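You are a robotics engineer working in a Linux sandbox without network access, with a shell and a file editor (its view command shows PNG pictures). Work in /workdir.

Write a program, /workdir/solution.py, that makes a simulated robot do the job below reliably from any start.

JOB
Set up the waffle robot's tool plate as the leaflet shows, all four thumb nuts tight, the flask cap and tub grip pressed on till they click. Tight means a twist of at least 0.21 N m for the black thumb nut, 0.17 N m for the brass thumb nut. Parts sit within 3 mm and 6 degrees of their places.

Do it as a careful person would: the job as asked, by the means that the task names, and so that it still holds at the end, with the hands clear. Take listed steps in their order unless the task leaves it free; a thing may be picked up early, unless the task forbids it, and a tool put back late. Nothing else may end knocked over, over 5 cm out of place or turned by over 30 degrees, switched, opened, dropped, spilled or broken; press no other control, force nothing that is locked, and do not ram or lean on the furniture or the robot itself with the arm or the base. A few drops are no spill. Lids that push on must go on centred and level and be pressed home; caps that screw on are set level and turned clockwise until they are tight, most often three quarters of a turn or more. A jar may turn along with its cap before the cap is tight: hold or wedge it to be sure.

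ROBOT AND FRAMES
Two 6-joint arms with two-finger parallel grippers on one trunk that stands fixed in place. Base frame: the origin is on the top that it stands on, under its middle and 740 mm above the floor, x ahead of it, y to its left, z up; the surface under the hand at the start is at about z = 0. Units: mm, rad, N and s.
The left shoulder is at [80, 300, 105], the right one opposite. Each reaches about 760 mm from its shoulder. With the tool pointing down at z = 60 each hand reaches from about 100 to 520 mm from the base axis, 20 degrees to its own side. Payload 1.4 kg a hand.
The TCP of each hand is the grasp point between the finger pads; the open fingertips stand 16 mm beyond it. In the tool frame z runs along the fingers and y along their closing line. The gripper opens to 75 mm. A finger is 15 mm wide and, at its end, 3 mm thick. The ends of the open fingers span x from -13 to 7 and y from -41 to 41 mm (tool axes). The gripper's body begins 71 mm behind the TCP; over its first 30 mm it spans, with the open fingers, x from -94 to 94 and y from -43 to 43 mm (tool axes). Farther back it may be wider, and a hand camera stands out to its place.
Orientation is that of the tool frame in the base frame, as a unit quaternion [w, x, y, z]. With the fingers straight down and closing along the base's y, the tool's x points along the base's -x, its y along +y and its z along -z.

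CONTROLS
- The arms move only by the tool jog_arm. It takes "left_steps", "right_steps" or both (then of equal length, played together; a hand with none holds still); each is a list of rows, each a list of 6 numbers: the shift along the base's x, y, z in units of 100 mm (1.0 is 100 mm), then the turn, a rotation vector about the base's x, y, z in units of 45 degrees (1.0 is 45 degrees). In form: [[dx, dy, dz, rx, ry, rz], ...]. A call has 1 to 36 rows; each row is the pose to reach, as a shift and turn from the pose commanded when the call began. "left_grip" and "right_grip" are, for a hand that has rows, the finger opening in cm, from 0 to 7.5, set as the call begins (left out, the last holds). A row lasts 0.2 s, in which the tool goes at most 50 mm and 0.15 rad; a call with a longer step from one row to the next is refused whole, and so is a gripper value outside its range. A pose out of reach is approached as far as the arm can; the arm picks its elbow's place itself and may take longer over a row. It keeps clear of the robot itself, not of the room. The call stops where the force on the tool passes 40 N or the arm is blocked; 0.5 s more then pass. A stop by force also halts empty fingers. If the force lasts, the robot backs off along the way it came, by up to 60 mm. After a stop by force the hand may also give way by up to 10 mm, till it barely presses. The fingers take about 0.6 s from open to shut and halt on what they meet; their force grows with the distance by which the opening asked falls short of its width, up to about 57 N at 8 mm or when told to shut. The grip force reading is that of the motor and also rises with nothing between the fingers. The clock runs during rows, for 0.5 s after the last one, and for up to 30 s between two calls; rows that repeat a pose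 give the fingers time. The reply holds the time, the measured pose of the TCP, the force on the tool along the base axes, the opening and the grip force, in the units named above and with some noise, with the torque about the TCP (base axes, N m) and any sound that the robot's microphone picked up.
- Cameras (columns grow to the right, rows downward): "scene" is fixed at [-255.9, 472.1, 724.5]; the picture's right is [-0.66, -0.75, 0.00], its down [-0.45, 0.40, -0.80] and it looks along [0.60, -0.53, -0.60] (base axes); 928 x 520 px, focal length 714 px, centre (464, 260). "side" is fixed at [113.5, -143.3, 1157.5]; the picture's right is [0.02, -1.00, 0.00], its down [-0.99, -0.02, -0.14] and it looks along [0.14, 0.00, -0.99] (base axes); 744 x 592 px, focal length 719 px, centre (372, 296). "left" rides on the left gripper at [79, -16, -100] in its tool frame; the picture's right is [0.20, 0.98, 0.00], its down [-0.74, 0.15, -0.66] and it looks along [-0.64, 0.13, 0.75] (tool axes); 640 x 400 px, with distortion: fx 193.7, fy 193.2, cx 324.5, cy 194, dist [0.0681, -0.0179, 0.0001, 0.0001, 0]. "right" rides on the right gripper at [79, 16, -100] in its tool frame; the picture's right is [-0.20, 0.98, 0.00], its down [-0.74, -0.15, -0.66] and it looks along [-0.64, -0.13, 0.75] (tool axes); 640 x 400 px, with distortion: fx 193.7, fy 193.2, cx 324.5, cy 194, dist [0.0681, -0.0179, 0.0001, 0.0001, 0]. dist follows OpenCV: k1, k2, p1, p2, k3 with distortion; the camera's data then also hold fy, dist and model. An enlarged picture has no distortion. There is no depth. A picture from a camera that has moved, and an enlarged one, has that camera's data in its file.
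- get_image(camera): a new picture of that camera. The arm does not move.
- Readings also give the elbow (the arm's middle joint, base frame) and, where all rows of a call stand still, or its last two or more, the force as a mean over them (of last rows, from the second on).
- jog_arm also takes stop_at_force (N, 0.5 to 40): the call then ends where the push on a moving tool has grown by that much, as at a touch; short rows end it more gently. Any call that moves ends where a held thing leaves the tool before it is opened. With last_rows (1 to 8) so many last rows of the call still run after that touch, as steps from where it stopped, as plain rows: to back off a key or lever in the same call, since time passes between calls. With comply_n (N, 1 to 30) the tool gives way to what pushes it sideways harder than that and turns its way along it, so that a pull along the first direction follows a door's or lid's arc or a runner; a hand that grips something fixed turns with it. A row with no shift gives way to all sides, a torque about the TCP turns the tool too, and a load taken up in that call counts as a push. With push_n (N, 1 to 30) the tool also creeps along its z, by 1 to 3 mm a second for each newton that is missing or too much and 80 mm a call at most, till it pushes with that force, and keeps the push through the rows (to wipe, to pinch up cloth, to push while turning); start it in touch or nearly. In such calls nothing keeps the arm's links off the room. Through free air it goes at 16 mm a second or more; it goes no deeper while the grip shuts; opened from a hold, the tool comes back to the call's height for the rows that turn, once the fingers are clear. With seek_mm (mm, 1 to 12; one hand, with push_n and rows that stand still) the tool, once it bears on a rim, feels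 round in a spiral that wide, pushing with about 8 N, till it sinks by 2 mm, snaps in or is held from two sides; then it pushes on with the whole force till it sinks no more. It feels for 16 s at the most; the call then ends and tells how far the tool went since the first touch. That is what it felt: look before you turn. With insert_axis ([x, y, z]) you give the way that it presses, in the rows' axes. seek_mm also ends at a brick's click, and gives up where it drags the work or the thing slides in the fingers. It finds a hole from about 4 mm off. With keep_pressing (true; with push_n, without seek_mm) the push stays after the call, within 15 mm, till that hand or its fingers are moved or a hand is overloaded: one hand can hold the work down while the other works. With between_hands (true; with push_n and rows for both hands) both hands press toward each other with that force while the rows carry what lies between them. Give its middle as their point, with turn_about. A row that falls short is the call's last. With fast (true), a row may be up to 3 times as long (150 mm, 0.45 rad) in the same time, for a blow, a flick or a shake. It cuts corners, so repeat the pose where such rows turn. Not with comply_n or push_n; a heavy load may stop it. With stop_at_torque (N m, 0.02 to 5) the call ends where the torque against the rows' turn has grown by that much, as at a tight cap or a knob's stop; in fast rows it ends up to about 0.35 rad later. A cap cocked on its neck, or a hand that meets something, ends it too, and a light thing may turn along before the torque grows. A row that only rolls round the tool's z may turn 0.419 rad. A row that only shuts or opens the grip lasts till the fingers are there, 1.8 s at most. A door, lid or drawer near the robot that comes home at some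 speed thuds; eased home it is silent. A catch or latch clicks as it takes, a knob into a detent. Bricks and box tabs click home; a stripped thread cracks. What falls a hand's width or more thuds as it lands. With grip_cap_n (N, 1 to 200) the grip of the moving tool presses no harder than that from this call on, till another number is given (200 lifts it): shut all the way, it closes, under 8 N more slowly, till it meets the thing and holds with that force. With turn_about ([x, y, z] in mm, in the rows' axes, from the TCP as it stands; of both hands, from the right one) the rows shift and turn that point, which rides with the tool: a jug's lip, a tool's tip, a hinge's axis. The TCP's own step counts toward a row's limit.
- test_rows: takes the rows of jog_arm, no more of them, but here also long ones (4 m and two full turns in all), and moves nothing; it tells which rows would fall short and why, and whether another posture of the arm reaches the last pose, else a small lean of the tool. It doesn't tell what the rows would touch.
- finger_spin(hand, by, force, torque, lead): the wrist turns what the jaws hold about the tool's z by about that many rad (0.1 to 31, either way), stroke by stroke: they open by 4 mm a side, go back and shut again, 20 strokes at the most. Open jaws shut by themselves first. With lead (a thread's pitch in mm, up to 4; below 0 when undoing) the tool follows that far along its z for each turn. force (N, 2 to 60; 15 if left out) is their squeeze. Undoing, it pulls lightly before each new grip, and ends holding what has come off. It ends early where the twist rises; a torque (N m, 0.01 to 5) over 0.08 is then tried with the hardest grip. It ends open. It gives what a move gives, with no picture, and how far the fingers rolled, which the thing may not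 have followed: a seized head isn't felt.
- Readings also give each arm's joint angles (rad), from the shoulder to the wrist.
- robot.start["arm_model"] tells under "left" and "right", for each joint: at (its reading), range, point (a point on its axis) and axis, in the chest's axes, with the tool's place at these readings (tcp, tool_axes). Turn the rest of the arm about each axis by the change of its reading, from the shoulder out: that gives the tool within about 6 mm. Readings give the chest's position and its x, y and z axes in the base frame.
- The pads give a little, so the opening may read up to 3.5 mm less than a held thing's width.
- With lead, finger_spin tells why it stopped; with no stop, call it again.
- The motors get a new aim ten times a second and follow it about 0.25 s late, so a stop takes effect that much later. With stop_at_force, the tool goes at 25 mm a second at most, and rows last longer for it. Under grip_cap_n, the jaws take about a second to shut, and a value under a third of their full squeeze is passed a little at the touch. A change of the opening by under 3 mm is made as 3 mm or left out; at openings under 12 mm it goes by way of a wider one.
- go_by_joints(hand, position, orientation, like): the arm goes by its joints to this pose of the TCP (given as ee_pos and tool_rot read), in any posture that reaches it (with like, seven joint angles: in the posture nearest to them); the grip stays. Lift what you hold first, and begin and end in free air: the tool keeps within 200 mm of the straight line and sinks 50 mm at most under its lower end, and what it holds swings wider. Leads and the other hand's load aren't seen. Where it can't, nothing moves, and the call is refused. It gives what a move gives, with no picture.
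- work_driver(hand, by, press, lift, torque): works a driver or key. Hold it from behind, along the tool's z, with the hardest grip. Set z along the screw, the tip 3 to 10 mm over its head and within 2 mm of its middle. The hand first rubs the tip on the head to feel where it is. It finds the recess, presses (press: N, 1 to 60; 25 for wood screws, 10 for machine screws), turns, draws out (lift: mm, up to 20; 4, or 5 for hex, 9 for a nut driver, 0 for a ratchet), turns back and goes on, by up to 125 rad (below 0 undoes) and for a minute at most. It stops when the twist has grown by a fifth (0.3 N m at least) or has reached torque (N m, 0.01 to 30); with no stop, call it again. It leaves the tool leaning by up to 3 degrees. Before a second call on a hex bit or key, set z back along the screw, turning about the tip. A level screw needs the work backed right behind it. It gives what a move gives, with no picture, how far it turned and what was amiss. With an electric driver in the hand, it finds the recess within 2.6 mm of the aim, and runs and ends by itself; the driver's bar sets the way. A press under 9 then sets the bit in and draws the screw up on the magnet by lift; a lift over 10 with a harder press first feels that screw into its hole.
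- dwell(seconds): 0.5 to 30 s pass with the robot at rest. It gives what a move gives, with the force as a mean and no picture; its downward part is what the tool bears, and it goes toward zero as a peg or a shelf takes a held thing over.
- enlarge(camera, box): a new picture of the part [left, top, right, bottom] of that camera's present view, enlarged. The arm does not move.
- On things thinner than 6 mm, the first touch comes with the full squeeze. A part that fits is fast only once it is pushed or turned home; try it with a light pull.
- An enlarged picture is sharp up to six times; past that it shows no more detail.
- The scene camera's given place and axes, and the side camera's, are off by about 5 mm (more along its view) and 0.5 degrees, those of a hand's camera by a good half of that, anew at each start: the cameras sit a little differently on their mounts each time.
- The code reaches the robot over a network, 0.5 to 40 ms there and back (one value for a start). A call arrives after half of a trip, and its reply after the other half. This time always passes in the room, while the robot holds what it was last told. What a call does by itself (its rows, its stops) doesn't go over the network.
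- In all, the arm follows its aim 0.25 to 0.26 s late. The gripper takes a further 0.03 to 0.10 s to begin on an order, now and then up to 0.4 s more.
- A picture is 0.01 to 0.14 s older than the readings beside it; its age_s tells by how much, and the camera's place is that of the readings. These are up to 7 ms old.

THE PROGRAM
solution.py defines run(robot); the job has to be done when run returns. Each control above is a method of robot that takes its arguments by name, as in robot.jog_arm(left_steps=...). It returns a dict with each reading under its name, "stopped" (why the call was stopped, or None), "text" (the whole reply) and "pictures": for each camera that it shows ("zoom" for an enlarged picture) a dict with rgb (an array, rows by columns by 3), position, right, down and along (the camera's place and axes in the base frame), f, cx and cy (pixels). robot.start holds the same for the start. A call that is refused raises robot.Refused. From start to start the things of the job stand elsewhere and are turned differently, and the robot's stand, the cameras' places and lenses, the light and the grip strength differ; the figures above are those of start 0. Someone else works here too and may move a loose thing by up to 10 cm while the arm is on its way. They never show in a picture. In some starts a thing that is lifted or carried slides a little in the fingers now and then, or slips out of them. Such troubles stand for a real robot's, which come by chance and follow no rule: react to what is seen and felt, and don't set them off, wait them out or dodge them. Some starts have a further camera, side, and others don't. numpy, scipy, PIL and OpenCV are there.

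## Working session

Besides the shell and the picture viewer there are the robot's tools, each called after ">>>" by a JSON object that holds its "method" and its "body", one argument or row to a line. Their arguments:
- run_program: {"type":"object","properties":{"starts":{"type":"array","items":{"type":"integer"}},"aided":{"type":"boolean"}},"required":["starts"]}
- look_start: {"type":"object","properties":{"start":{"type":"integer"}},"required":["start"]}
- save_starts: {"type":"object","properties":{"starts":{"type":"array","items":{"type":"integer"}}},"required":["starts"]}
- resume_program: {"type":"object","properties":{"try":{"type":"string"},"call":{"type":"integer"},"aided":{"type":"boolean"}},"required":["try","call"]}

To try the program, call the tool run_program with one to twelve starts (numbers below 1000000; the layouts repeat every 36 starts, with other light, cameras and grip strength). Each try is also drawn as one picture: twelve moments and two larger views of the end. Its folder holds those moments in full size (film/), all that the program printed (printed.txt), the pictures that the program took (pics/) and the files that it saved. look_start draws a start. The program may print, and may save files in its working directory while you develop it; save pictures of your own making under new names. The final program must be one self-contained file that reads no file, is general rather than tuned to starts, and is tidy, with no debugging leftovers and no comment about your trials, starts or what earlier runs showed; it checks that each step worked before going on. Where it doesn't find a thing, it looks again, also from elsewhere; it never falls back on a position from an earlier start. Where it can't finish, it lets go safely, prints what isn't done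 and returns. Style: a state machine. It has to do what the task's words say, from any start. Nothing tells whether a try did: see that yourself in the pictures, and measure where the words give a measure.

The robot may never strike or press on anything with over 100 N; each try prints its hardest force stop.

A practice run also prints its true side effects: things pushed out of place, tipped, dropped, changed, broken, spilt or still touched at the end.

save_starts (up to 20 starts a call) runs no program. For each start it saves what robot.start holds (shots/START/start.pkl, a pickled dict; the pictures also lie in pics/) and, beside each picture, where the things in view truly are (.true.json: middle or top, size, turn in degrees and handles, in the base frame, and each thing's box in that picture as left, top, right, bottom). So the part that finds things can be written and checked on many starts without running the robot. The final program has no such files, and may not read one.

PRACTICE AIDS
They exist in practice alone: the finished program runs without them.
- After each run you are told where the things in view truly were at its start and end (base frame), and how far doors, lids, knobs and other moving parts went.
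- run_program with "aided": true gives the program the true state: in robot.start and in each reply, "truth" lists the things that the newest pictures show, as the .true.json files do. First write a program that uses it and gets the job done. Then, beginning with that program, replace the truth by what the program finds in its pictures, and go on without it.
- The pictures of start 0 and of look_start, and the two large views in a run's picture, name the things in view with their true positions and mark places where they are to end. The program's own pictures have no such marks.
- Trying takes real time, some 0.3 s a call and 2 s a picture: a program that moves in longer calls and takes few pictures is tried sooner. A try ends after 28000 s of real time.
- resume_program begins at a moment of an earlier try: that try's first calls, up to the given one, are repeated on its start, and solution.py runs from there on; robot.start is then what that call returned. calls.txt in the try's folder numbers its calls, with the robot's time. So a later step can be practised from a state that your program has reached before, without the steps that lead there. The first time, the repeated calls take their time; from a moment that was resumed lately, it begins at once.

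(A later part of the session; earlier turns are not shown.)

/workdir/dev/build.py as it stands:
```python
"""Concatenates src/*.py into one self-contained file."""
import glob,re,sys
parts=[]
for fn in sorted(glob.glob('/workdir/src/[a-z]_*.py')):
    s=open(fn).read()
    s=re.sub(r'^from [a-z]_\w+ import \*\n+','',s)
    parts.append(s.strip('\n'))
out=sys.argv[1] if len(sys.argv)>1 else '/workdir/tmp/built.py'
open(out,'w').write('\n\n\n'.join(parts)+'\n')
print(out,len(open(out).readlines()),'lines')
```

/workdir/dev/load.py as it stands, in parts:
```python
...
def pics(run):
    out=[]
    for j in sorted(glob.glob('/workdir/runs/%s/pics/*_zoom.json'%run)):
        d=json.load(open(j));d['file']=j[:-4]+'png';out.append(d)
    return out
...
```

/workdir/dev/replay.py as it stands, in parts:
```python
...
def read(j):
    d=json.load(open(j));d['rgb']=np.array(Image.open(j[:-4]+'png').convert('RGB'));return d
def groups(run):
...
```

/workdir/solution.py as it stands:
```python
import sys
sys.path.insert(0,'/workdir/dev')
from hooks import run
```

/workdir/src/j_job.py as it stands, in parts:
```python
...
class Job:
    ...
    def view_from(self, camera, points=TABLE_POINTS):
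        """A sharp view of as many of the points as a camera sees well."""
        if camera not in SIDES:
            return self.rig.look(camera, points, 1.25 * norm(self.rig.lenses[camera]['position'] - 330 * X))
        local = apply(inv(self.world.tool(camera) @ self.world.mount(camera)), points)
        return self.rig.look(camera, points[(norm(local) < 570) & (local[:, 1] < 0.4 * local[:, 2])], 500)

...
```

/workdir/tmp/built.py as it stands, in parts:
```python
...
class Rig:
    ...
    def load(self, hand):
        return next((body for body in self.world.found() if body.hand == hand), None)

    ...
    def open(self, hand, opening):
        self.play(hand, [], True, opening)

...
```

```bash
cd /workdir; echo '{"keep":0}' > dev/cfg.json; rm -rf tmp/src_073; cp -r src tmp/src_073; python3 dev/build.py /workdir/solution.py; cp solution.py tmp/solution_073.py; cd /tmp && python3 -c "
import importlib.util as u,time
t=time.time(); s=u.spec_from_file_location('solution','/workdir/solution.py'); m=u.module_from_spec(s); import sys; sys.modules['solution']=m; s.loader.exec_module(m); print(m.run, round(time.time()-t,1))
t=time.time(); g={'__name__':'x'}; exec(compile(open('/workdir/solution.py').read(),'solution.py','exec'),g); print(g['run'], round(time.time()-t,1))"; head -20 /workdir/solution.py; tail -14 /workdir/solution.py
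```

```text
/workdir/solution.py 3099 lines
<function run at 0x7f00d3dae340> 0.5
<function run at 0x7f00d3dc2340> 0.2
"""Sets up the waffle robot's tool plate as its leaflet shows.

The parts are found by fitting edge models to the cameras' pictures. One Kalman filter holds
their poses together with the errors of both arms and of all cameras, and every picture refines
it. A planner picks grasps and stopovers, and a state machine takes the parts through the
leaflet's steps, checking each one. Lengths are in mm and angles in rad.
"""
import copy
import itertools
import re
from dataclasses import dataclass
from functools import cached_property

import cv2
import numpy as np
from scipy.spatial import ConvexHull
from scipy.spatial.transform import Rotation

# ---------------------------------------------------------------------------------- geometry

            if self.rig.load(hand):
                height = (self.world.tool(hand) - self.refuges[0])[2, 3]
                self.rig.jog(hand, -max(height, 0), stop_at_force=12)
                self.rig.jog(hand, 0, **{hand + '_grip': release_opening(self.move.width) / 10})
            self.rig.jog(hand, 50)
        return self.report

    def report(self):
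        undone = ', '.join(step.label for step in self.steps)
        print(f'Not done: {undone}.' if undone else 'The plate is set up.')


def run(robot):
    Job(robot).run()
```

>>> {"method": "run_program", "body": {
  "starts": [30,31,32,33,34,35,36029,51234,77777,90219]
}}

```text
start 30: the program ran to its end; ended at 1135 s after 795 calls; force stops 0; side effects: none; picture: runs/073_start30/film.png
truly, at the start (base frame, mm): fork dock middle [213.0, 86.0, 6.0], turned 102.0 degrees; flask holder middle [470.0, 52.0, 18.0], turned -74.0 degrees; tub cradle middle [271.0, -377.0, 8.0], turned 82.0 degrees; fork body middle [291.0, 186.0, 23.0], turned -95.0 degrees; fork skewer middle [471.0, 273.0, 6.0], turned -87.0 degrees; fork skewer middle [485.0, 181.0, 6.0], turned -101.0 degrees; fork clamp middle [84.0, 96.0, 8.0], turned -42.0 degrees; small flask middle [425.0, -555.0, 46.0], turned -1.0 degrees; small batter tub middle [185.0, -602.0, 23.0], turned 4.0 degrees; corded pull block middle [523.0, -285.0, 16.0], turned -100.0 degrees; oil brush middle [434.0, -452.0, 36.0], turned -16.0 degrees; black thumb nut middle [196.0, -28.0, 8.0], turned -20.0 degrees; black thumb nut middle [452.0, -88.0, 8.0], turned 44.0 degrees; black thumb nut middle [423.0, -360.0, 8.0], turned -46.0 degrees; brass thumb nut middle [493.0, -212.0, 8.0], turned 22.0 degrees; flask cap middle [487.0, -151.0, 9.0], turned 128.0 degrees
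truly, at the end (base frame, mm): fork dock middle [276.0, -25.0, 18.0], turned -90.0 degrees; flask holder middle [278.0, -115.0, 30.0], turned -90.0 degrees; tub cradle middle [314.0, -200.0, 20.0], turned -90.0 degrees; fork body middle [304.0, -25.0, 38.0], turned -89.0 degrees; fork skewer middle [348.0, -44.0, 32.0], turned -90.0 degrees; fork skewer middle [348.0, -6.0, 32.0], turned -90.0 degrees; fork clamp middle [304.0, -25.0, 43.0], turned -92.0 degrees; small flask middle [306.0, -114.0, 62.0], turned 87.0 degrees; small batter tub middle [342.0, -200.0, 39.0], turned -90.0 degrees; corded pull block middle [260.0, -280.0, 28.0], turned 90.0 degrees; oil brush middle [360.0, -281.0, 52.0], turned -136.0 degrees; black thumb nut middle [237.0, -200.0, 30.0], turned -17.0 degrees; black thumb nut middle [237.0, -115.0, 30.0], turned 18.0 degrees; black thumb nut middle [237.0, -25.0, 30.0], turned 175.0 degrees; brass thumb nut middle [304.0, -25.0, 59.0], turned 156.0 degrees; flask cap middle [306.0, -114.0, 105.0], turned 9.0 degrees
The plate is set up.

start 31: the program ran to its end; ended at 1513 s after 1147 calls; force stops 0; side effects: none; picture: runs/073_start31/film.png
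truly, at the start (base frame, mm): fork dock middle [140.0, -132.0, 6.0], turned -178.0 degrees; flask holder middle [482.0, -55.0, 18.0], turned 110.0 degrees; tub cradle middle [317.0, -483.0, 8.0], turned 91.0 degrees; fork body middle [246.0, 32.0, 23.0], turned 96.0 degrees; fork skewer middle [118.0, 16.0, 6.0], turned 164.0 degrees; fork skewer middle [435.0, 76.0, 6.0], turned -88.0 degrees; fork clamp middle [221.0, 224.0, 8.0], turned 136.0 degrees; small flask middle [461.0, -598.0, 46.0], turned -65.0 degrees; small batter tub middle [117.0, -562.0, 23.0], turned 59.0 degrees; corded pull block middle [522.0, -286.0, 16.0], turned 82.0 degrees; oil brush middle [625.0, -556.0, 36.0], turned 24.0 degrees; black thumb nut middle [246.0, -56.0, 8.0], turned 176.0 degrees; black thumb nut middle [505.0, -210.0, 8.0], turned -34.0 degrees; black thumb nut middle [336.0, 20.0, 8.0], turned 111.0 degrees; brass thumb nut middle [430.0, -348.0, 8.0], turned 1.0 degrees; flask cap middle [583.0, -615.0, 9.0], turned -84.0 degrees
truly, at the end (base frame, mm): fork dock middle [277.0, -125.0, 18.0], turned -90.0 degrees; flask holder middle [278.0, -215.0, 30.0], turned -90.0 degrees; tub cradle middle [315.0, -299.0, 20.0], turned -89.0 degrees; fork body middle [304.0, -125.0, 38.0], turned 91.0 degrees; fork skewer middle [348.0, -144.0, 32.0], turned -90.0 degrees; fork skewer middle [348.0, -106.0, 32.0], turned -90.0 degrees; fork clamp middle [304.0, -125.0, 43.0], turned -91.0 degrees; small flask middle [305.0, -214.0, 62.0], turned -143.0 degrees; small batter tub middle [342.0, -298.0, 39.0], turned -89.0 degrees; corded pull block middle [260.0, -380.0, 28.0], turned 90.0 degrees; oil brush middle [360.0, -380.0, 52.0], turned 81.0 degrees; black thumb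 nut middle [237.0, -300.0, 30.0], turned 48.0 degrees; black thumb nut middle [237.0, -125.0, 30.0], turned 141.0 degrees; black thumb nut middle [237.0, -215.0, 30.0], turned 174.0 degrees; brass thumb nut middle [304.0, -125.0, 59.0], turned -138.0 degrees; flask cap middle [305.0, -214.0, 105.0], turned -129.0 degrees
The plate is set up.

start 32: the program ran to its end; ended at 1208 s after 866 calls; force stops 0; side effects: none; picture: runs/073_start32/film.png
truly, at the start (base frame, mm): fork dock middle [468.0, 302.0, 6.0], turned -126.0 degrees; flask holder middle [569.0, 185.0, 18.0], turned -122.0 degrees; tub cradle middle [135.0, 126.0, 8.0], turned -43.0 degrees; fork body middle [466.0, 441.0, 23.0], turned 64.0 degrees; fork skewer middle [672.0, 297.0, 6.0], turned -42.0 degrees; fork skewer middle [647.0, 442.0, 6.0], turned -25.0 degrees; fork clamp middle [531.0, 392.0, 8.0], turned 25.0 degrees; small flask middle [326.0, -80.0, 46.0], turned -55.0 degrees; small batter tub middle [199.0, -136.0, 23.0], turned -61.0 degrees; corded pull block middle [1.0, -138.0, 16.0], turned 95.0 degrees; oil brush middle [423.0, -11.0, 36.0], turned -121.0 degrees; black thumb nut middle [340.0, 283.0, 8.0], turned 140.0 degrees; black thumb nut middle [642.0, 120.0, 8.0], turned -54.0 degrees; black thumb nut middle [536.0, 82.0, 8.0], turned -1.0 degrees; brass thumb nut middle [310.0, 250.0, 8.0], turned -51.0 degrees; flask cap middle [301.0, -344.0, 9.0], turned -29.0 degrees
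truly, at the end (base frame, mm): fork dock middle [390.0, 211.0, 18.0], turned -135.0 degrees; flask holder middle [328.0, 146.0, 30.0], turned -135.0 degrees; tub cradle middle [293.0, 60.0, 20.0], turned -135.0 degrees; fork body middle [409.0, 191.0, 38.0], turned 46.0 degrees; fork skewer middle [453.0, 174.0, 32.0], turned -135.0 degrees; fork skewer middle [426.0, 147.0, 32.0], turned -135.0 degrees; fork clamp middle [409.0, 191.0, 43.0], turned -137.0 degrees; small flask middle [347.0, 126.0, 62.0], turned -37.0 degrees; small batter tub middle [312.0, 41.0, 39.0], turned -135.0 degrees; corded pull block middle [198.0, 42.0, 28.0], turned -134.0 degrees; oil brush middle [268.0, -28.0, 52.0], turned 119.0 degrees; black thumb nut middle [238.0, 115.0, 30.0], turned 72.0 degrees; black thumb nut middle [362.0, 239.0, 30.0], turned -54.0 degrees; black thumb nut middle [298.0, 175.0, 30.0], turned -41.0 degrees; brass thumb nut middle [409.0, 191.0, 59.0], turned 16.0 degrees; flask cap middle [347.0, 126.0, 105.0], turned -11.0 degrees
The plate is set up.

start 33: the program ran to its end; ended at 1147 s after 805 calls; force stops 0; side effects: none; picture: runs/073_start33/film.png
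truly, at the start (base frame, mm): fork dock middle [310.0, 95.0, 6.0], turned 2.0 degrees; flask holder middle [439.0, 95.0, 18.0], turned -61.0 degrees; tub cradle middle [322.0, -386.0, 8.0], turned -73.0 degrees; fork body middle [192.0, 198.0, 23.0], turned -54.0 degrees; fork skewer middle [324.0, 280.0, 6.0], turned -30.0 degrees; fork skewer middle [440.0, 243.0, 6.0], turned -28.0 degrees; fork clamp middle [144.0, 117.0, 8.0], turned 172.0 degrees; small flask middle [596.0, -466.0, 46.0], turned -85.0 degrees; small batter tub middle [175.0, -525.0, 23.0], turned -32.0 degrees; corded pull block middle [295.0, -589.0, 16.0], turned 124.0 degrees; oil brush middle [522.0, -67.0, 36.0], turned -117.0 degrees; black thumb nut middle [439.0, -248.0, 8.0], turned -40.0 degrees; black thumb nut middle [461.0, 2.0, 8.0], turned 7.0 degrees; black thumb nut middle [160.0, -47.0, 8.0], turned 90.0 degrees; brass thumb nut middle [469.0, -96.0, 8.0], turned 87.0 degrees; flask cap middle [516.0, -560.0, 9.0], turned 54.0 degrees
truly, at the end (base frame, mm): fork dock middle [276.0, -25.0, 18.0], turned -90.0 degrees; flask holder middle [279.0, -115.0, 30.0], turned -90.0 degrees; tub cradle middle [315.0, -200.0, 20.0], turned -90.0 degrees; fork body middle [304.0, -25.0, 38.0], turned -89.0 degrees; fork skewer middle [348.0, -44.0, 32.0], turned -90.0 degrees; fork skewer middle [348.0, -7.0, 32.0], turned -90.0 degrees; fork clamp middle [304.0, -25.0, 43.0], turned 88.0 degrees; small flask middle [307.0, -115.0, 62.0], turned -41.0 degrees; small batter tub middle [342.0, -199.0, 39.0], turned -90.0 degrees; corded pull block middle [260.0, -280.0, 28.0], turned -89.0 degrees; oil brush middle [360.0, -280.0, 52.0], turned -147.0 degrees; black thumb nut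 middle [237.0, -115.0, 30.0], turned -82.0 degrees; black thumb nut middle [237.0, -25.0, 30.0], turned -34.0 degrees; black thumb nut middle [237.0, -200.0, 30.0], turned 115.0 degrees; brass thumb nut middle [304.0, -25.0, 59.0], turned -3.0 degrees; flask cap middle [307.0, -115.0, 105.0], turned -5.0 degrees
The plate is set up.

start 34: the program ran to its end; ended at 1062 s after 753 calls; force stops 0; side effects: none; picture: runs/073_start34/film.png
truly, at the start (base frame, mm): fork dock middle [274.0, -3.0, 6.0], turned -88.0 degrees; flask holder middle [404.0, -26.0, 18.0], turned -91.0 degrees; tub cradle middle [157.0, -482.0, 8.0], turned -139.0 degrees; fork body middle [365.0, 133.0, 23.0], turned 120.0 degrees; fork skewer middle [582.0, 25.0, 6.0], turned -65.0 degrees; fork skewer middle [273.0, 116.0, 6.0], turned -18.0 degrees; fork clamp middle [381.0, 225.0, 8.0], turned -73.0 degrees; small flask middle [465.0, -356.0, 46.0], turned 137.0 degrees; small batter tub middle [307.0, -717.0, 23.0], turned -49.0 degrees; corded pull block middle [482.0, -199.0, 16.0], turned 26.0 degrees; oil brush middle [210.0, -621.0, 36.0], turned 169.0 degrees; black thumb nut middle [82.0, -104.0, 8.0], turned 25.0 degrees; black thumb nut middle [443.0, -95.0, 8.0], turned 75.0 degrees; black thumb nut middle [482.0, -491.0, 8.0], turned -158.0 degrees; brass thumb nut middle [460.0, -596.0, 8.0], turned -17.0 degrees; flask cap middle [500.0, -115.0, 9.0], turned 29.0 degrees
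truly, at the end (base frame, mm): fork dock middle [276.0, -125.0, 18.0], turned -90.0 degrees; flask holder middle [278.0, -215.0, 30.0], turned -90.0 degrees; tub cradle middle [314.0, -300.0, 20.0], turned -90.0 degrees; fork body middle [304.0, -125.0, 38.0], turned -88.0 degrees; fork skewer middle [348.0, -143.0, 32.0], turned -90.0 degrees; fork skewer middle [347.0, -105.0, 32.0], turned -90.0 degrees; fork clamp middle [304.0, -125.0, 43.0], turned 88.0 degrees; small flask middle [306.0, -214.0, 62.0], turned -13.0 degrees; small batter tub middle [341.0, -299.0, 39.0], turned -90.0 degrees; corded pull block middle [260.0, -380.0, 28.0], turned -90.0 degrees; oil brush middle [360.0, -380.0, 52.0], turned -147.0 degrees; black thumb nut middle [237.0, -300.0, 30.0], turned 1.0 degrees; black thumb nut middle [237.0, -215.0, 30.0], turned -56.0 degrees; black thumb nut middle [237.0, -125.0, 30.0], turned 72.0 degrees; brass thumb nut middle [304.0, -125.0, 59.0], turned 20.0 degrees; flask cap middle [306.0, -214.0, 105.0], turned -166.0 degrees
The plate is set up.

start 35: the program ran to its end; ended at 1155 s after 846 calls; force stops 0; side effects: none; picture: runs/073_start35/film.png
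truly, at the start (base frame, mm): fork dock middle [535.0, 83.0, 6.0], turned -7.0 degrees; flask holder middle [296.0, 214.0, 18.0], turned 110.0 degrees; tub cradle middle [176.0, -473.0, 8.0], turned 89.0 degrees; fork body middle [132.0, -161.0, 23.0], turned -161.0 degrees; fork skewer middle [170.0, 63.0, 6.0], turned 94.0 degrees; fork skewer middle [382.0, 33.0, 6.0], turned 47.0 degrees; fork clamp middle [192.0, -49.0, 8.0], turned 42.0 degrees; small flask middle [299.0, -682.0, 46.0], turned -180.0 degrees; small batter tub middle [290.0, -579.0, 23.0], turned -93.0 degrees; corded pull block middle [316.0, -458.0, 16.0], turned -25.0 degrees; oil brush middle [436.0, -669.0, 36.0], turned -168.0 degrees; black thumb nut middle [436.0, -240.0, 8.0], turned -44.0 degrees; black thumb nut middle [497.0, -181.0, 8.0], turned -120.0 degrees; black thumb nut middle [510.0, -310.0, 8.0], turned -66.0 degrees; brass thumb nut middle [437.0, -68.0, 8.0], turned -144.0 degrees; flask cap middle [436.0, -538.0, 9.0], turned 27.0 degrees
truly, at the end (base frame, mm): fork dock middle [276.0, -125.0, 18.0], turned -90.0 degrees; flask holder middle [279.0, -215.0, 30.0], turned -90.0 degrees; tub cradle middle [315.0, -301.0, 20.0], turned -90.0 degrees; fork body middle [304.0, -125.0, 38.0], turned -89.0 degrees; fork skewer middle [348.0, -144.0, 32.0], turned -89.0 degrees; fork skewer middle [347.0, -106.0, 32.0], turned -90.0 degrees; fork clamp middle [303.0, -125.0, 43.0], turned 89.0 degrees; small flask middle [307.0, -215.0, 62.0], turned -75.0 degrees; small batter tub middle [342.0, -301.0, 39.0], turned -91.0 degrees; corded pull block middle [260.0, -380.0, 28.0], turned -90.0 degrees; oil brush middle [360.0, -379.0, 52.0], turned -139.0 degrees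; black thumb nut middle [237.0, -300.0, 30.0], turned -32.0 degrees; black thumb nut middle [237.0, -215.0, 30.0], turned -26.0 degrees; black thumb nut middle [237.0, -125.0, 30.0], turned -77.0 degrees; brass thumb nut middle [304.0, -125.0, 59.0], turned 1.0 degrees; flask cap middle [307.0, -215.0, 105.0], turned 102.0 degrees
The plate is set up.

start 36029: the program ran to its end; ended at 1858 s after 1489 calls; force stops 0; side effects: none; picture: runs/073_start36029/film.png
truly, at the start (base frame, mm): fork dock middle [-12.0, 445.0, 6.0], turned -128.0 degrees; flask holder middle [434.0, 409.0, 18.0], turned -172.0 degrees; tub cradle middle [270.0, 90.0, 8.0], turned -91.0 degrees; fork body middle [258.0, 516.0, 23.0], turned -29.0 degrees; fork skewer middle [343.0, 690.0, 6.0], turned 23.0 degrees; fork skewer middle [496.0, 693.0, 6.0], turned -177.0 degrees; fork clamp middle [220.0, 637.0, 8.0], turned -156.0 degrees; small flask middle [468.0, -89.0, 46.0], turned -143.0 degrees; small batter tub middle [283.0, -73.0, 23.0], turned -43.0 degrees; corded pull block middle [405.0, 129.0, 16.0], turned -79.0 degrees; oil brush middle [111.0, -54.0, 36.0], turned -157.0 degrees; black thumb nut middle [463.0, 173.0, 8.0], turned -117.0 degrees; black thumb nut middle [379.0, 205.0, 8.0], turned -154.0 degrees; black thumb nut middle [400.0, 535.0, 8.0], turned 132.0 degrees; brass thumb nut middle [120.0, 221.0, 8.0], turned -132.0 degrees; flask cap middle [453.0, 51.0, 9.0], turned 124.0 degrees
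truly, at the end (base frame, mm): fork dock middle [227.0, 425.0, 18.0], turned -90.0 degrees; flask holder middle [229.0, 335.0, 30.0], turned -90.0 degrees; tub cradle middle [265.0, 250.0, 20.0], turned -90.0 degrees; fork body middle [254.0, 424.0, 38.0], turned 91.0 degrees; fork skewer middle [298.0, 443.0, 32.0], turned -90.0 degrees; fork skewer middle [298.0, 405.0, 32.0], turned -90.0 degrees; fork clamp middle [255.0, 424.0, 43.0], turned 88.0 degrees; small flask middle [256.0, 334.0, 62.0], turned -126.0 degrees; small batter tub middle [292.0, 249.0, 39.0], turned -90.0 degrees; corded pull block middle [210.0, 170.0, 28.0], turned -90.0 degrees; oil brush middle [310.0, 170.0, 52.0], turned -96.0 degrees; black thumb nut middle [187.0, 425.0, 30.0], turned 25.0 degrees; black thumb nut middle [187.0, 250.0, 30.0], turned -147.0 degrees; black thumb nut middle [187.0, 335.0, 30.0], turned -59.0 degrees; brass thumb nut middle [254.0, 424.0, 59.0], turned -24.0 degrees; flask cap middle [256.0, 334.0, 105.0], turned 65.0 degrees
The plate is set up.

start 51234: the program ran to its end; ended at 1048 s after 763 calls; force stops 0; side effects: none; picture: runs/073_start51234/film.png
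truly, at the start (base frame, mm): fork dock middle [144.0, 447.0, 6.0], turned -61.0 degrees; flask holder middle [374.0, 295.0, 18.0], turned -99.0 degrees; tub cradle middle [188.0, -171.0, 8.0], turned -91.0 degrees; fork body middle [246.0, 315.0, 23.0], turned -111.0 degrees; fork skewer middle [477.0, 19.0, 6.0], turned -175.0 degrees; fork skewer middle [399.0, 397.0, 6.0], turned -91.0 degrees; fork clamp middle [525.0, 453.0, 8.0], turned -28.0 degrees; small flask middle [305.0, -401.0, 46.0], turned -87.0 degrees; small batter tub middle [284.0, -260.0, 23.0], turned -81.0 degrees; corded pull block middle [363.0, -168.0, 16.0], turned -152.0 degrees; oil brush middle [425.0, -137.0, 36.0], turned -177.0 degrees; black thumb nut middle [251.0, 518.0, 8.0], turned -35.0 degrees; black thumb nut middle [181.0, 69.0, 8.0], turned -6.0 degrees; black thumb nut middle [524.0, 241.0, 8.0], turned 42.0 degrees; brass thumb nut middle [477.0, -205.0, 8.0], turned -40.0 degrees; flask cap middle [492.0, 189.0, 9.0], turned 4.0 degrees
truly, at the end (base frame, mm): fork dock middle [276.0, 175.0, 18.0], turned -90.0 degrees; flask holder middle [278.0, 85.0, 30.0], turned -90.0 degrees; tub cradle middle [314.0, 0.0, 20.0], turned -90.0 degrees; fork body middle [304.0, 175.0, 38.0], turned 91.0 degrees; fork skewer middle [348.0, 155.0, 32.0], turned -90.0 degrees; fork skewer middle [347.0, 194.0, 32.0], turned -90.0 degrees; fork clamp middle [304.0, 174.0, 43.0], turned -91.0 degrees; small flask middle [306.0, 86.0, 62.0], turned 138.0 degrees; small batter tub middle [341.0, 1.0, 39.0], turned -90.0 degrees; corded pull block middle [260.0, -80.0, 28.0], turned -90.0 degrees; oil brush middle [360.0, -80.0, 52.0], turned -177.0 degrees; black thumb nut middle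 [237.0, 175.0, 30.0], turned 104.0 degrees; black thumb nut middle [237.0, 0.0, 30.0], turned -16.0 degrees; black thumb nut middle [237.0, 85.0, 30.0], turned -46.0 degrees; brass thumb nut middle [304.0, 175.0, 59.0], turned 47.0 degrees; flask cap middle [306.0, 86.0, 105.0], turned 124.0 degrees
The plate is set up.

start 77777: the program ran to its end; ended at 1103 s after 799 calls; force stops 0; side effects: none; picture: runs/073_start77777/film.png
truly, at the start (base frame, mm): fork dock middle [168.0, -33.0, 6.0], turned -60.0 degrees; flask holder middle [441.0, -28.0, 18.0], turned -76.0 degrees; tub cradle middle [184.0, -464.0, 8.0], turned -128.0 degrees; fork body middle [219.0, 134.0, 23.0], turned -13.0 degrees; fork skewer middle [319.0, 68.0, 6.0], turned -87.0 degrees; fork skewer middle [508.0, 91.0, 6.0], turned -101.0 degrees; fork clamp middle [291.0, 205.0, 8.0], turned -99.0 degrees; small flask middle [378.0, -612.0, 46.0], turned 19.0 degrees; small batter tub middle [253.0, -647.0, 23.0], turned -137.0 degrees; corded pull block middle [516.0, -652.0, 16.0], turned 138.0 degrees; oil brush middle [389.0, -441.0, 36.0], turned 115.0 degrees; black thumb nut middle [459.0, -162.0, 8.0], turned -140.0 degrees; black thumb nut middle [164.0, -174.0, 8.0], turned -19.0 degrees; black thumb nut middle [168.0, -313.0, 8.0], turned -115.0 degrees; brass thumb nut middle [548.0, 6.0, 8.0], turned -9.0 degrees; flask cap middle [453.0, -511.0, 9.0], turned -174.0 degrees
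truly, at the end (base frame, mm): fork dock middle [277.0, -125.0, 18.0], turned -90.0 degrees; flask holder middle [279.0, -215.0, 30.0], turned -90.0 degrees; tub cradle middle [314.0, -300.0, 20.0], turned -90.0 degrees; fork body middle [304.0, -125.0, 38.0], turned -89.0 degrees; fork skewer middle [348.0, -106.0, 32.0], turned -90.0 degrees; fork skewer middle [348.0, -144.0, 32.0], turned -90.0 degrees; fork clamp middle [304.0, -125.0, 43.0], turned -92.0 degrees; small flask middle [308.0, -216.0, 62.0], turned 109.0 degrees; small batter tub middle [341.0, -300.0, 39.0], turned -90.0 degrees; corded pull block middle [260.0, -380.0, 28.0], turned 90.0 degrees; oil brush middle [360.0, -380.0, 52.0], turned 129.0 degrees; black thumb nut middle [237.0, -125.0, 30.0], turned 44.0 degrees; black thumb nut middle [237.0, -215.0, 30.0], turned -30.0 degrees; black thumb nut middle [237.0, -300.0, 30.0], turned -159.0 degrees; brass thumb nut middle [304.0, -125.0, 59.0], turned -87.0 degrees; flask cap middle [308.0, -216.0, 105.0], turned -115.0 degrees
The plate is set up.

start 90219: the program ran to its end; ended at 1094 s after 807 calls; force stops 0; side effects: none; picture: runs/073_start90219/film.png
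truly, at the start (base frame, mm): fork dock middle [220.0, 61.0, 6.0], turned -52.0 degrees; flask holder middle [401.0, 70.0, 18.0], turned 50.0 degrees; tub cradle middle [294.0, -371.0, 8.0], turned -101.0 degrees; fork body middle [236.0, 192.0, 23.0], turned -65.0 degrees; fork skewer middle [491.0, 171.0, 6.0], turned -84.0 degrees; fork skewer middle [228.0, 362.0, 6.0], turned -14.0 degrees; fork clamp middle [377.0, 239.0, 8.0], turned 94.0 degrees; small flask middle [444.0, -579.0, 46.0], turned -15.0 degrees; small batter tub middle [234.0, -464.0, 23.0], turned -88.0 degrees; corded pull block middle [404.0, -483.0, 16.0], turned 0.0 degrees; oil brush middle [239.0, -568.0, 36.0], turned 76.0 degrees; black thumb nut middle [538.0, -17.0, 8.0], turned 177.0 degrees; black thumb nut middle [497.0, -224.0, 8.0], turned 151.0 degrees; black thumb nut middle [431.0, -82.0, 8.0], turned -126.0 degrees; brass thumb nut middle [543.0, -85.0, 8.0], turned 127.0 degrees; flask cap middle [434.0, -144.0, 9.0], turned -103.0 degrees
truly, at the end (base frame, mm): fork dock middle [276.0, -25.0, 18.0], turned -90.0 degrees; flask holder middle [278.0, -115.0, 30.0], turned -90.0 degrees; tub cradle middle [315.0, -200.0, 20.0], turned -90.0 degrees; fork body middle [304.0, -26.0, 38.0], turned -89.0 degrees; fork skewer middle [348.0, -7.0, 32.0], turned -91.0 degrees; fork skewer middle [348.0, -45.0, 32.0], turned -91.0 degrees; fork clamp middle [303.0, -26.0, 43.0], turned 87.0 degrees; small flask middle [307.0, -116.0, 62.0], turned -75.0 degrees; small batter tub middle [342.0, -200.0, 39.0], turned -90.0 degrees; corded pull block middle [260.0, -280.0, 28.0], turned 90.0 degrees; oil brush middle [360.0, -280.0, 52.0], turned 76.0 degrees; black thumb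 nut middle [237.0, -25.0, 30.0], turned 154.0 degrees; black thumb nut middle [237.0, -115.0, 30.0], turned 137.0 degrees; black thumb nut middle [237.0, -200.0, 30.0], turned -78.0 degrees; brass thumb nut middle [304.0, -26.0, 59.0], turned 101.0 degrees; flask cap middle [307.0, -116.0, 105.0], turned 62.0 degrees
The plate is set up.
```

```bash
cd /workdir; ls runs/073_start31; ls runs/073_start31/film; head -c 900 runs/073_start31/calls.txt; echo; sed -n 300,306p runs/073_start31/calls.txt | cut -c1-400; ls runs/073_start31/pics | tail -12; cat runs/073_start31/printed.txt; grep -c . runs/073_start31/calls.txt
```

```text
calls.txt
film
film.png
pics
printed.txt
solution.py
00_0s.png
01_46s.png
02_93s.png
03_161s.png
04_240s.png
05_342s.png
06_540s.png
07_744s.png
08_970s.png
09_1142s.png
10_1334s.png
11_1513s.png
1 4.4 s jog_arm
2 8.0 s jog_arm
3 8.1 s get_image
4 8.1 s enlarge
5 8.2 s enlarge
6 8.2 s enlarge
7 8.3 s enlarge
8 17.2 s get_image
9 17.2 s enlarge
10 17.3 s enlarge
11 17.3 s enlarge
12 17.3 s enlarge
13 17.4 s enlarge
14 17.4 s enlarge
15 17.5 s enlarge
16 17.5 s enlarge
17 17.6 s enlarge
18 29.3 s jog_arm
19 29.3 s get_image
20 29.3 s enlarge
21 29.4 s enlarge
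22 29.4 s enlarge
23 29.4 s enlarge
24 37.4 s jog_arm
25 37.4 s get_image
26 37.5 s enlarge
27 37.5 s enlarge
28 37.5 s enlarge
29 37.6 s enlarge
30 41.8 s jog_arm
31 41.8 s get_image
32 41.8 s enlarge
33 41.9 s enlarge
34 41.9 s enlarge
35 42.0 s enlarge
36 45.6 s jog_arm
37 45.6 s get_image
38 45.7 s enlarge
39 45.7 s enlarge
40 45.8 s enlarge
41 45.8 s enlarge
42 45.9 s enlarge
43 45.9 s enlarge
44 50.4 s jog_arm
45 55.1 s jog_arm
46 55.1 s get_image
47 55.1 s enlarge
48 55.2 s enlarge
49 55.2 s enlarge
50 55.2 s enlarge
51
300 425.3 s jog_arm
301 426.6 s jog_arm
302 426.6 s enlarge
303 431.4 s jog_arm
304 432.3 s jog_arm
305 432.3 s enlarge
306 433.6 s jog_arm
986_zoom.json
986_zoom.png
988_zoom.json
988_zoom.png
993_zoom.json
993_zoom.png
995_zoom.json
995_zoom.png
997_zoom.json
997_zoom.png
999_zoom.json
999_zoom.png
The plate is set up.
1147
```

View /workdir/runs/073_start31/film.png

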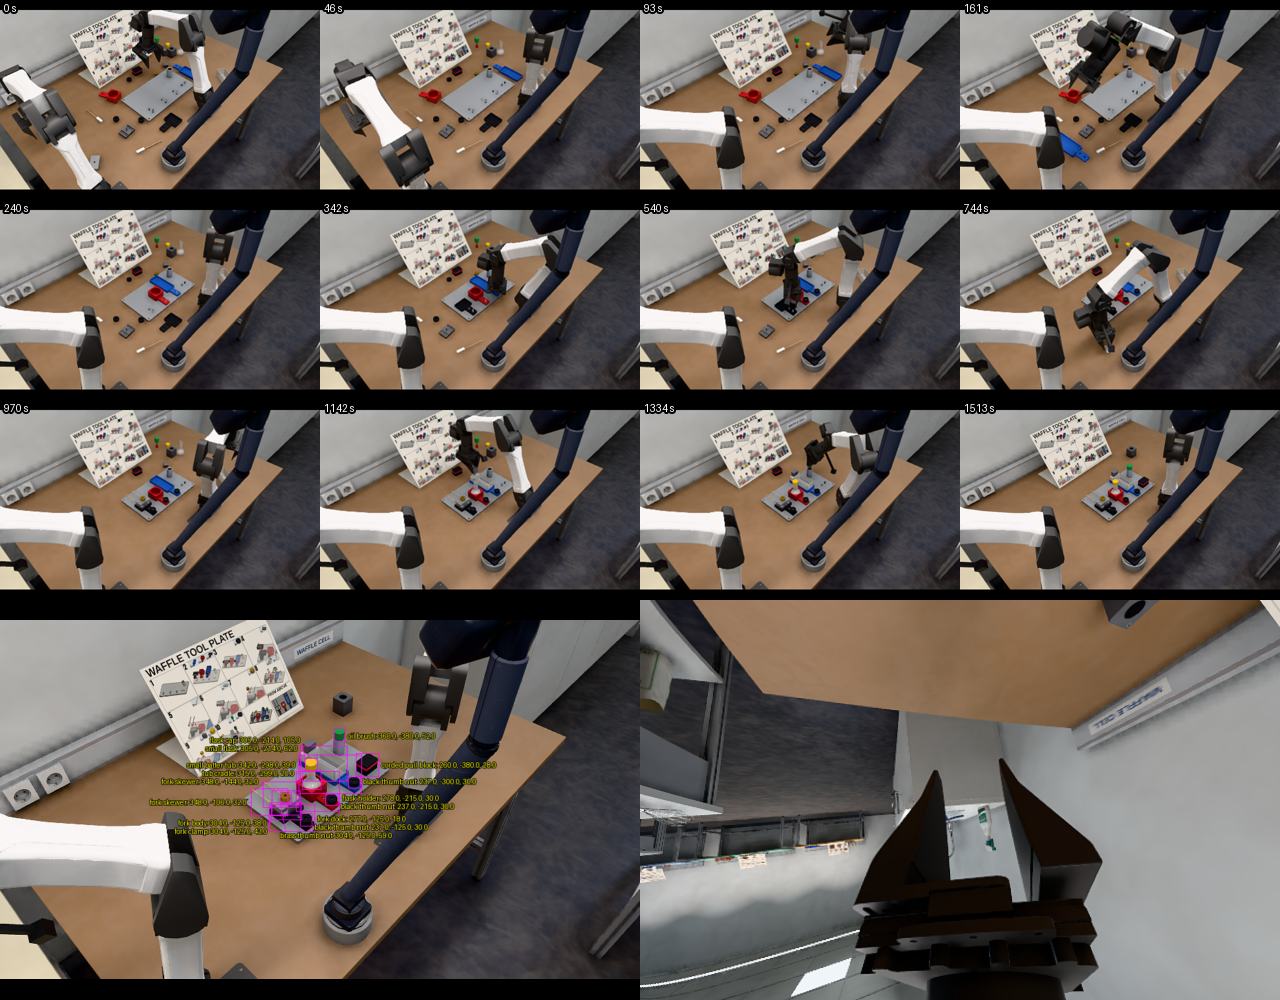

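```bash
cd /workdir; cat > tmp/fin.py <<'E'
import json,glob,numpy as np,cv2,re
ends={30:(342,-200,0),31:(342,-298,0),32:(312,41,-45),33:(342,-199,0),34:(341,-299,0),35:(342,-301,0),36029:(292,249,0),51234:(341,1,0),77777:(341,-300,0),90219:(342,-200,0)}
tiles=[]
for s,(x,y,a) in ends.items():
    r='runs/073_start%d'%s
    calls=[l.split() for l in open(r+'/calls.txt')]
    js=sorted(glob.glob(r+'/pics/*_zoom.json'),key=lambda p:int(re.findall(r'(\d+)_zoom',p)[0]))
    P=np.array([x+30*np.cos(np.radians(a)),y+30*np.sin(np.radians(a)),55]); best=None
    for j in js:
        if int(re.findall(r'(\d+)_zoom',j)[0])<len(calls)-32: continue
        d=json.load(open(j)); v=P-np.array(d['position']); z=v@d['along']
        im=cv2.imread(j[:-4]+'png'); u=d['cx']+d['f']*(v@d['right'])/z; w=d['cy']+d['f']*(v@d['down'])/z
        h=75*d['f']/z; m=min(u,w,im.shape[1]-u,im.shape[0]-w)/h
        sc=min(m,0.9)+d['f']/z*0.01
        if z>0 and (best is None or sc>best[0]): best=(sc,im,u,w,h)
    _,im,u,w,h=best; k=150/h
    t=cv2.warpAffine(im,np.array([[k,0,150-k*u],[0,k,150-k*w]]),(300,300)); t=(255*(t/255.)**0.8).astype(np.uint8)
    cv2.putText(t,str(s),(4,18),0,0.6,(0,255,255),2); tiles.append(t)
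    g=[int(c[0]) for c in calls if c[-1]=='get_image']; groups=[]
    for n in g:
        if groups and n-groups[-1][-1]<22: groups[-1].append(n)
        else: groups.append([n])
    print(s,len(calls),[(q[0],q[-1],len(q)) for q in groups])
cv2.imwrite('tmp/fin.png',np.vstack([np.hstack(tiles[:5]),np.hstack(tiles[5:])]))
E
python3 tmp/fin.py; cmp solution.py runs/073_start31/solution.py && echo same; sed -n '/def press/,/def reach_nut/p' src/j_job.py | head -60; grep -n "snap" src/*.py
```

```text
30 795 [(3, 52, 8), (597, 604, 2), (775, 790, 3)]
31 1147 [(3, 58, 9), (83, 90, 2), (633, 640, 2), (920, 925, 2), (1048, 1053, 2), (1127, 1142, 3)]
32 866 [(3, 63, 9), (144, 151, 2), (485, 490, 2), (846, 861, 3)]
33 805 [(3, 60, 9), (475, 483, 2), (784, 800, 3)]
34 753 [(3, 55, 9), (733, 748, 3)]
35 846 [(3, 58, 9), (293, 300, 2), (826, 841, 3)]
36029 1489 [(3, 50, 8), (1471, 1486, 3)]
51234 763 [(3, 52, 8), (742, 758, 3)]
77777 799 [(3, 55, 9), (780, 794, 3)]
90219 807 [(3, 60, 9), (786, 802, 3)]
same
    def press(self):
        """Pushes harder and harder until the click, making up for how the arm gives way sideways."""
        rig, hand = self.rig, self.hand
        start = aim = self.world.tool(hand)
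        for _ in range(6):
            if not rig.clicked:
                drift = twist_between(self.world.tool(hand), start) * (1, 1, 0, 1, 1, 0)
                aim = shift(z=-3) @ nudged(aim, drift)
                rig.glide(hand, aim, 2, touching=True)
        rig.glide(hand, self.placing_pose(self.height()), 3, touching=True)
        if rig.clicked:
            self.body.clicked = True
            return self.release
        self.hover = self.step.travel + 2
        return self.align

    def release(self):
        world, body = self.world, self.body
        if self.move.final:
            self.settings += 1
            height = self.step.bearing if self.step.lead else 0
            world.put(body, shift(z=height) @ self.target(), spread(0.6, 0.9, 0.9, 1), self.base)
        else:
            terrain, level = terrain_of(world), world.settled(body.kind, world.pose(body))
            sunk = -terrain.gap(terrain.bare, level, outline_points(body.kind.shape))
            body.fell |= sunk > 2
            world.put(body, shift(z=sunk * (sunk > 2)) @ level, spread(1.5, 0.1, 0.1, 2))
        self.let_go()
        body.fell |= self.probes > MOST_PROBES
        if not self.inspect() or body.fell:
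            return self.lose_sight()
        return self.check if self.move.final and not self.step.lead else self.choose

    def reach_nut(self):
src/f_world.py:37:    clicked: bool = False  # it was heard to snap home
src/i_rig.py:127:        self.clicked |= 'click' in heard or 'snap' in heard
```

View /workdir/tmp/fin.png

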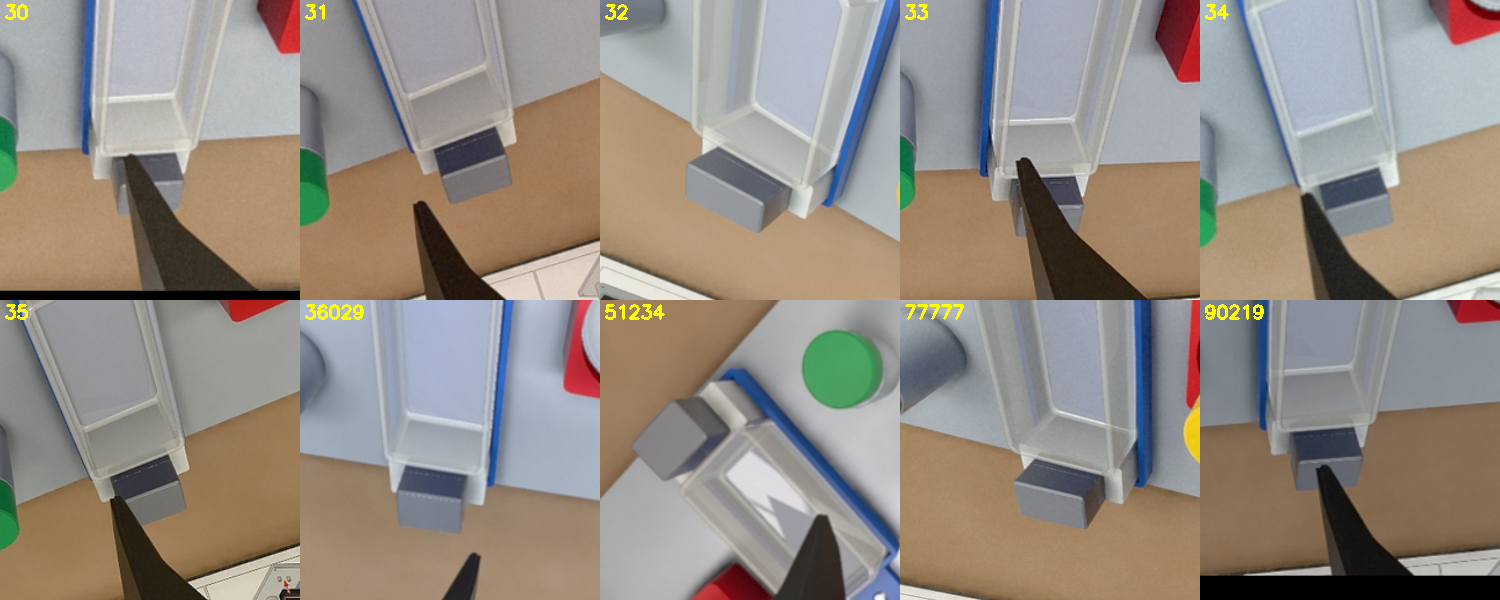

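```bash
cd /workdir; cat > tmp/fin2.py <<'E'
import json,glob,numpy as np,cv2,re
ev=[(30,597),(31,83),(31,633),(31,920),(31,1048),(32,144),(32,485),(33,475),(35,293)]
rows=[]
for s,n in ev:
    r='runs/073_start%d'%s
    calls={int(l.split()[0]):l.split()[-1] for l in open(r+'/calls.txt')}
    num=lambda p:int(re.findall(r'(\d+)_\w+\.png',p)[0])
    ps=sorted(glob.glob(r+'/pics/*.png'),key=num)
    before=[p for p in ps if num(p)<n][-4:]; after=[p for p in ps if num(p)>=n and 'zoom' not in p][:1]
    print(s,n,' '.join('%d%s'%(k,calls[k][0]) for k in range(n-24,n+1)))
    row=[]
    for p in before+after:
        t=cv2.resize(cv2.imread(p),(304,190),interpolation=cv2.INTER_AREA); cv2.putText(t,'%d/%d'%(s,num(p)),(4,16),0,0.5,(0,255,255),2); row.append(t)
    rows.append(np.hstack(row))
cv2.imwrite('tmp/fin2a.png',np.vstack(rows[:5])); cv2.imwrite('tmp/fin2b.png',np.vstack(rows[5:]))
E
python3 tmp/fin2.py
```

```text
30 597 573j 574e 575j 576j 577j 578j 579e 580j 581e 582j 583e 584j 585j 586j 587j 588e 589t 590t 591j 592j 593j 594e 595t 596j 597g
31 83 59e 60e 61e 62e 63t 64t 65j 66j 67e 68j 69e 70j 71e 72j 73j 74j 75j 76e 77t 78j 79j 80j 81t 82j 83g
31 633 609j 610j 611j 612e 613t 614t 615j 616j 617j 618e 619j 620e 621j 622e 623j 624j 625j 626j 627e 628j 629j 630j 631t 632j 633g
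31 920 896j 897j 898e 899j 900e 901j 902j 903e 904j 905j 906e 907j 908e 909j 910e 911j 912j 913j 914j 915j 916j 917e 918t 919j 920g
31 1048 1024e 1025j 1026j 1027e 1028j 1029e 1030j 1031e 1032j 1033j 1034e 1035j 1036e 1037j 1038e 1039j 1040j 1041j 1042j 1043j 1044j 1045e 1046t 1047j 1048g
32 144 120j 121j 122j 123j 124j 125j 126e 127t 128t 129j 130j 131e 132j 133e 134j 135e 136j 137j 138j 139j 140j 141j 142t 143j 144g
32 485 461j 462e 463j 464e 465j 466e 467j 468e 469j 470e 471j 472j 473j 474j 475e 476t 477t 478j 479j 480e 481j 482e 483t 484j 485g
33 475 451j 452j 453j 454j 455e 456t 457t 458j 459j 460e 461j 462e 463j 464e 465j 466j 467j 468j 469e 470j 471j 472j 473t 474j 475g
35 293 269j 270e 271j 272j 273e 274j 275j 276e 277j 278j 279j 280j 281j 282j 283e 284t 285t 286j 287j 288e 289j 290e 291t 292j 293g
```

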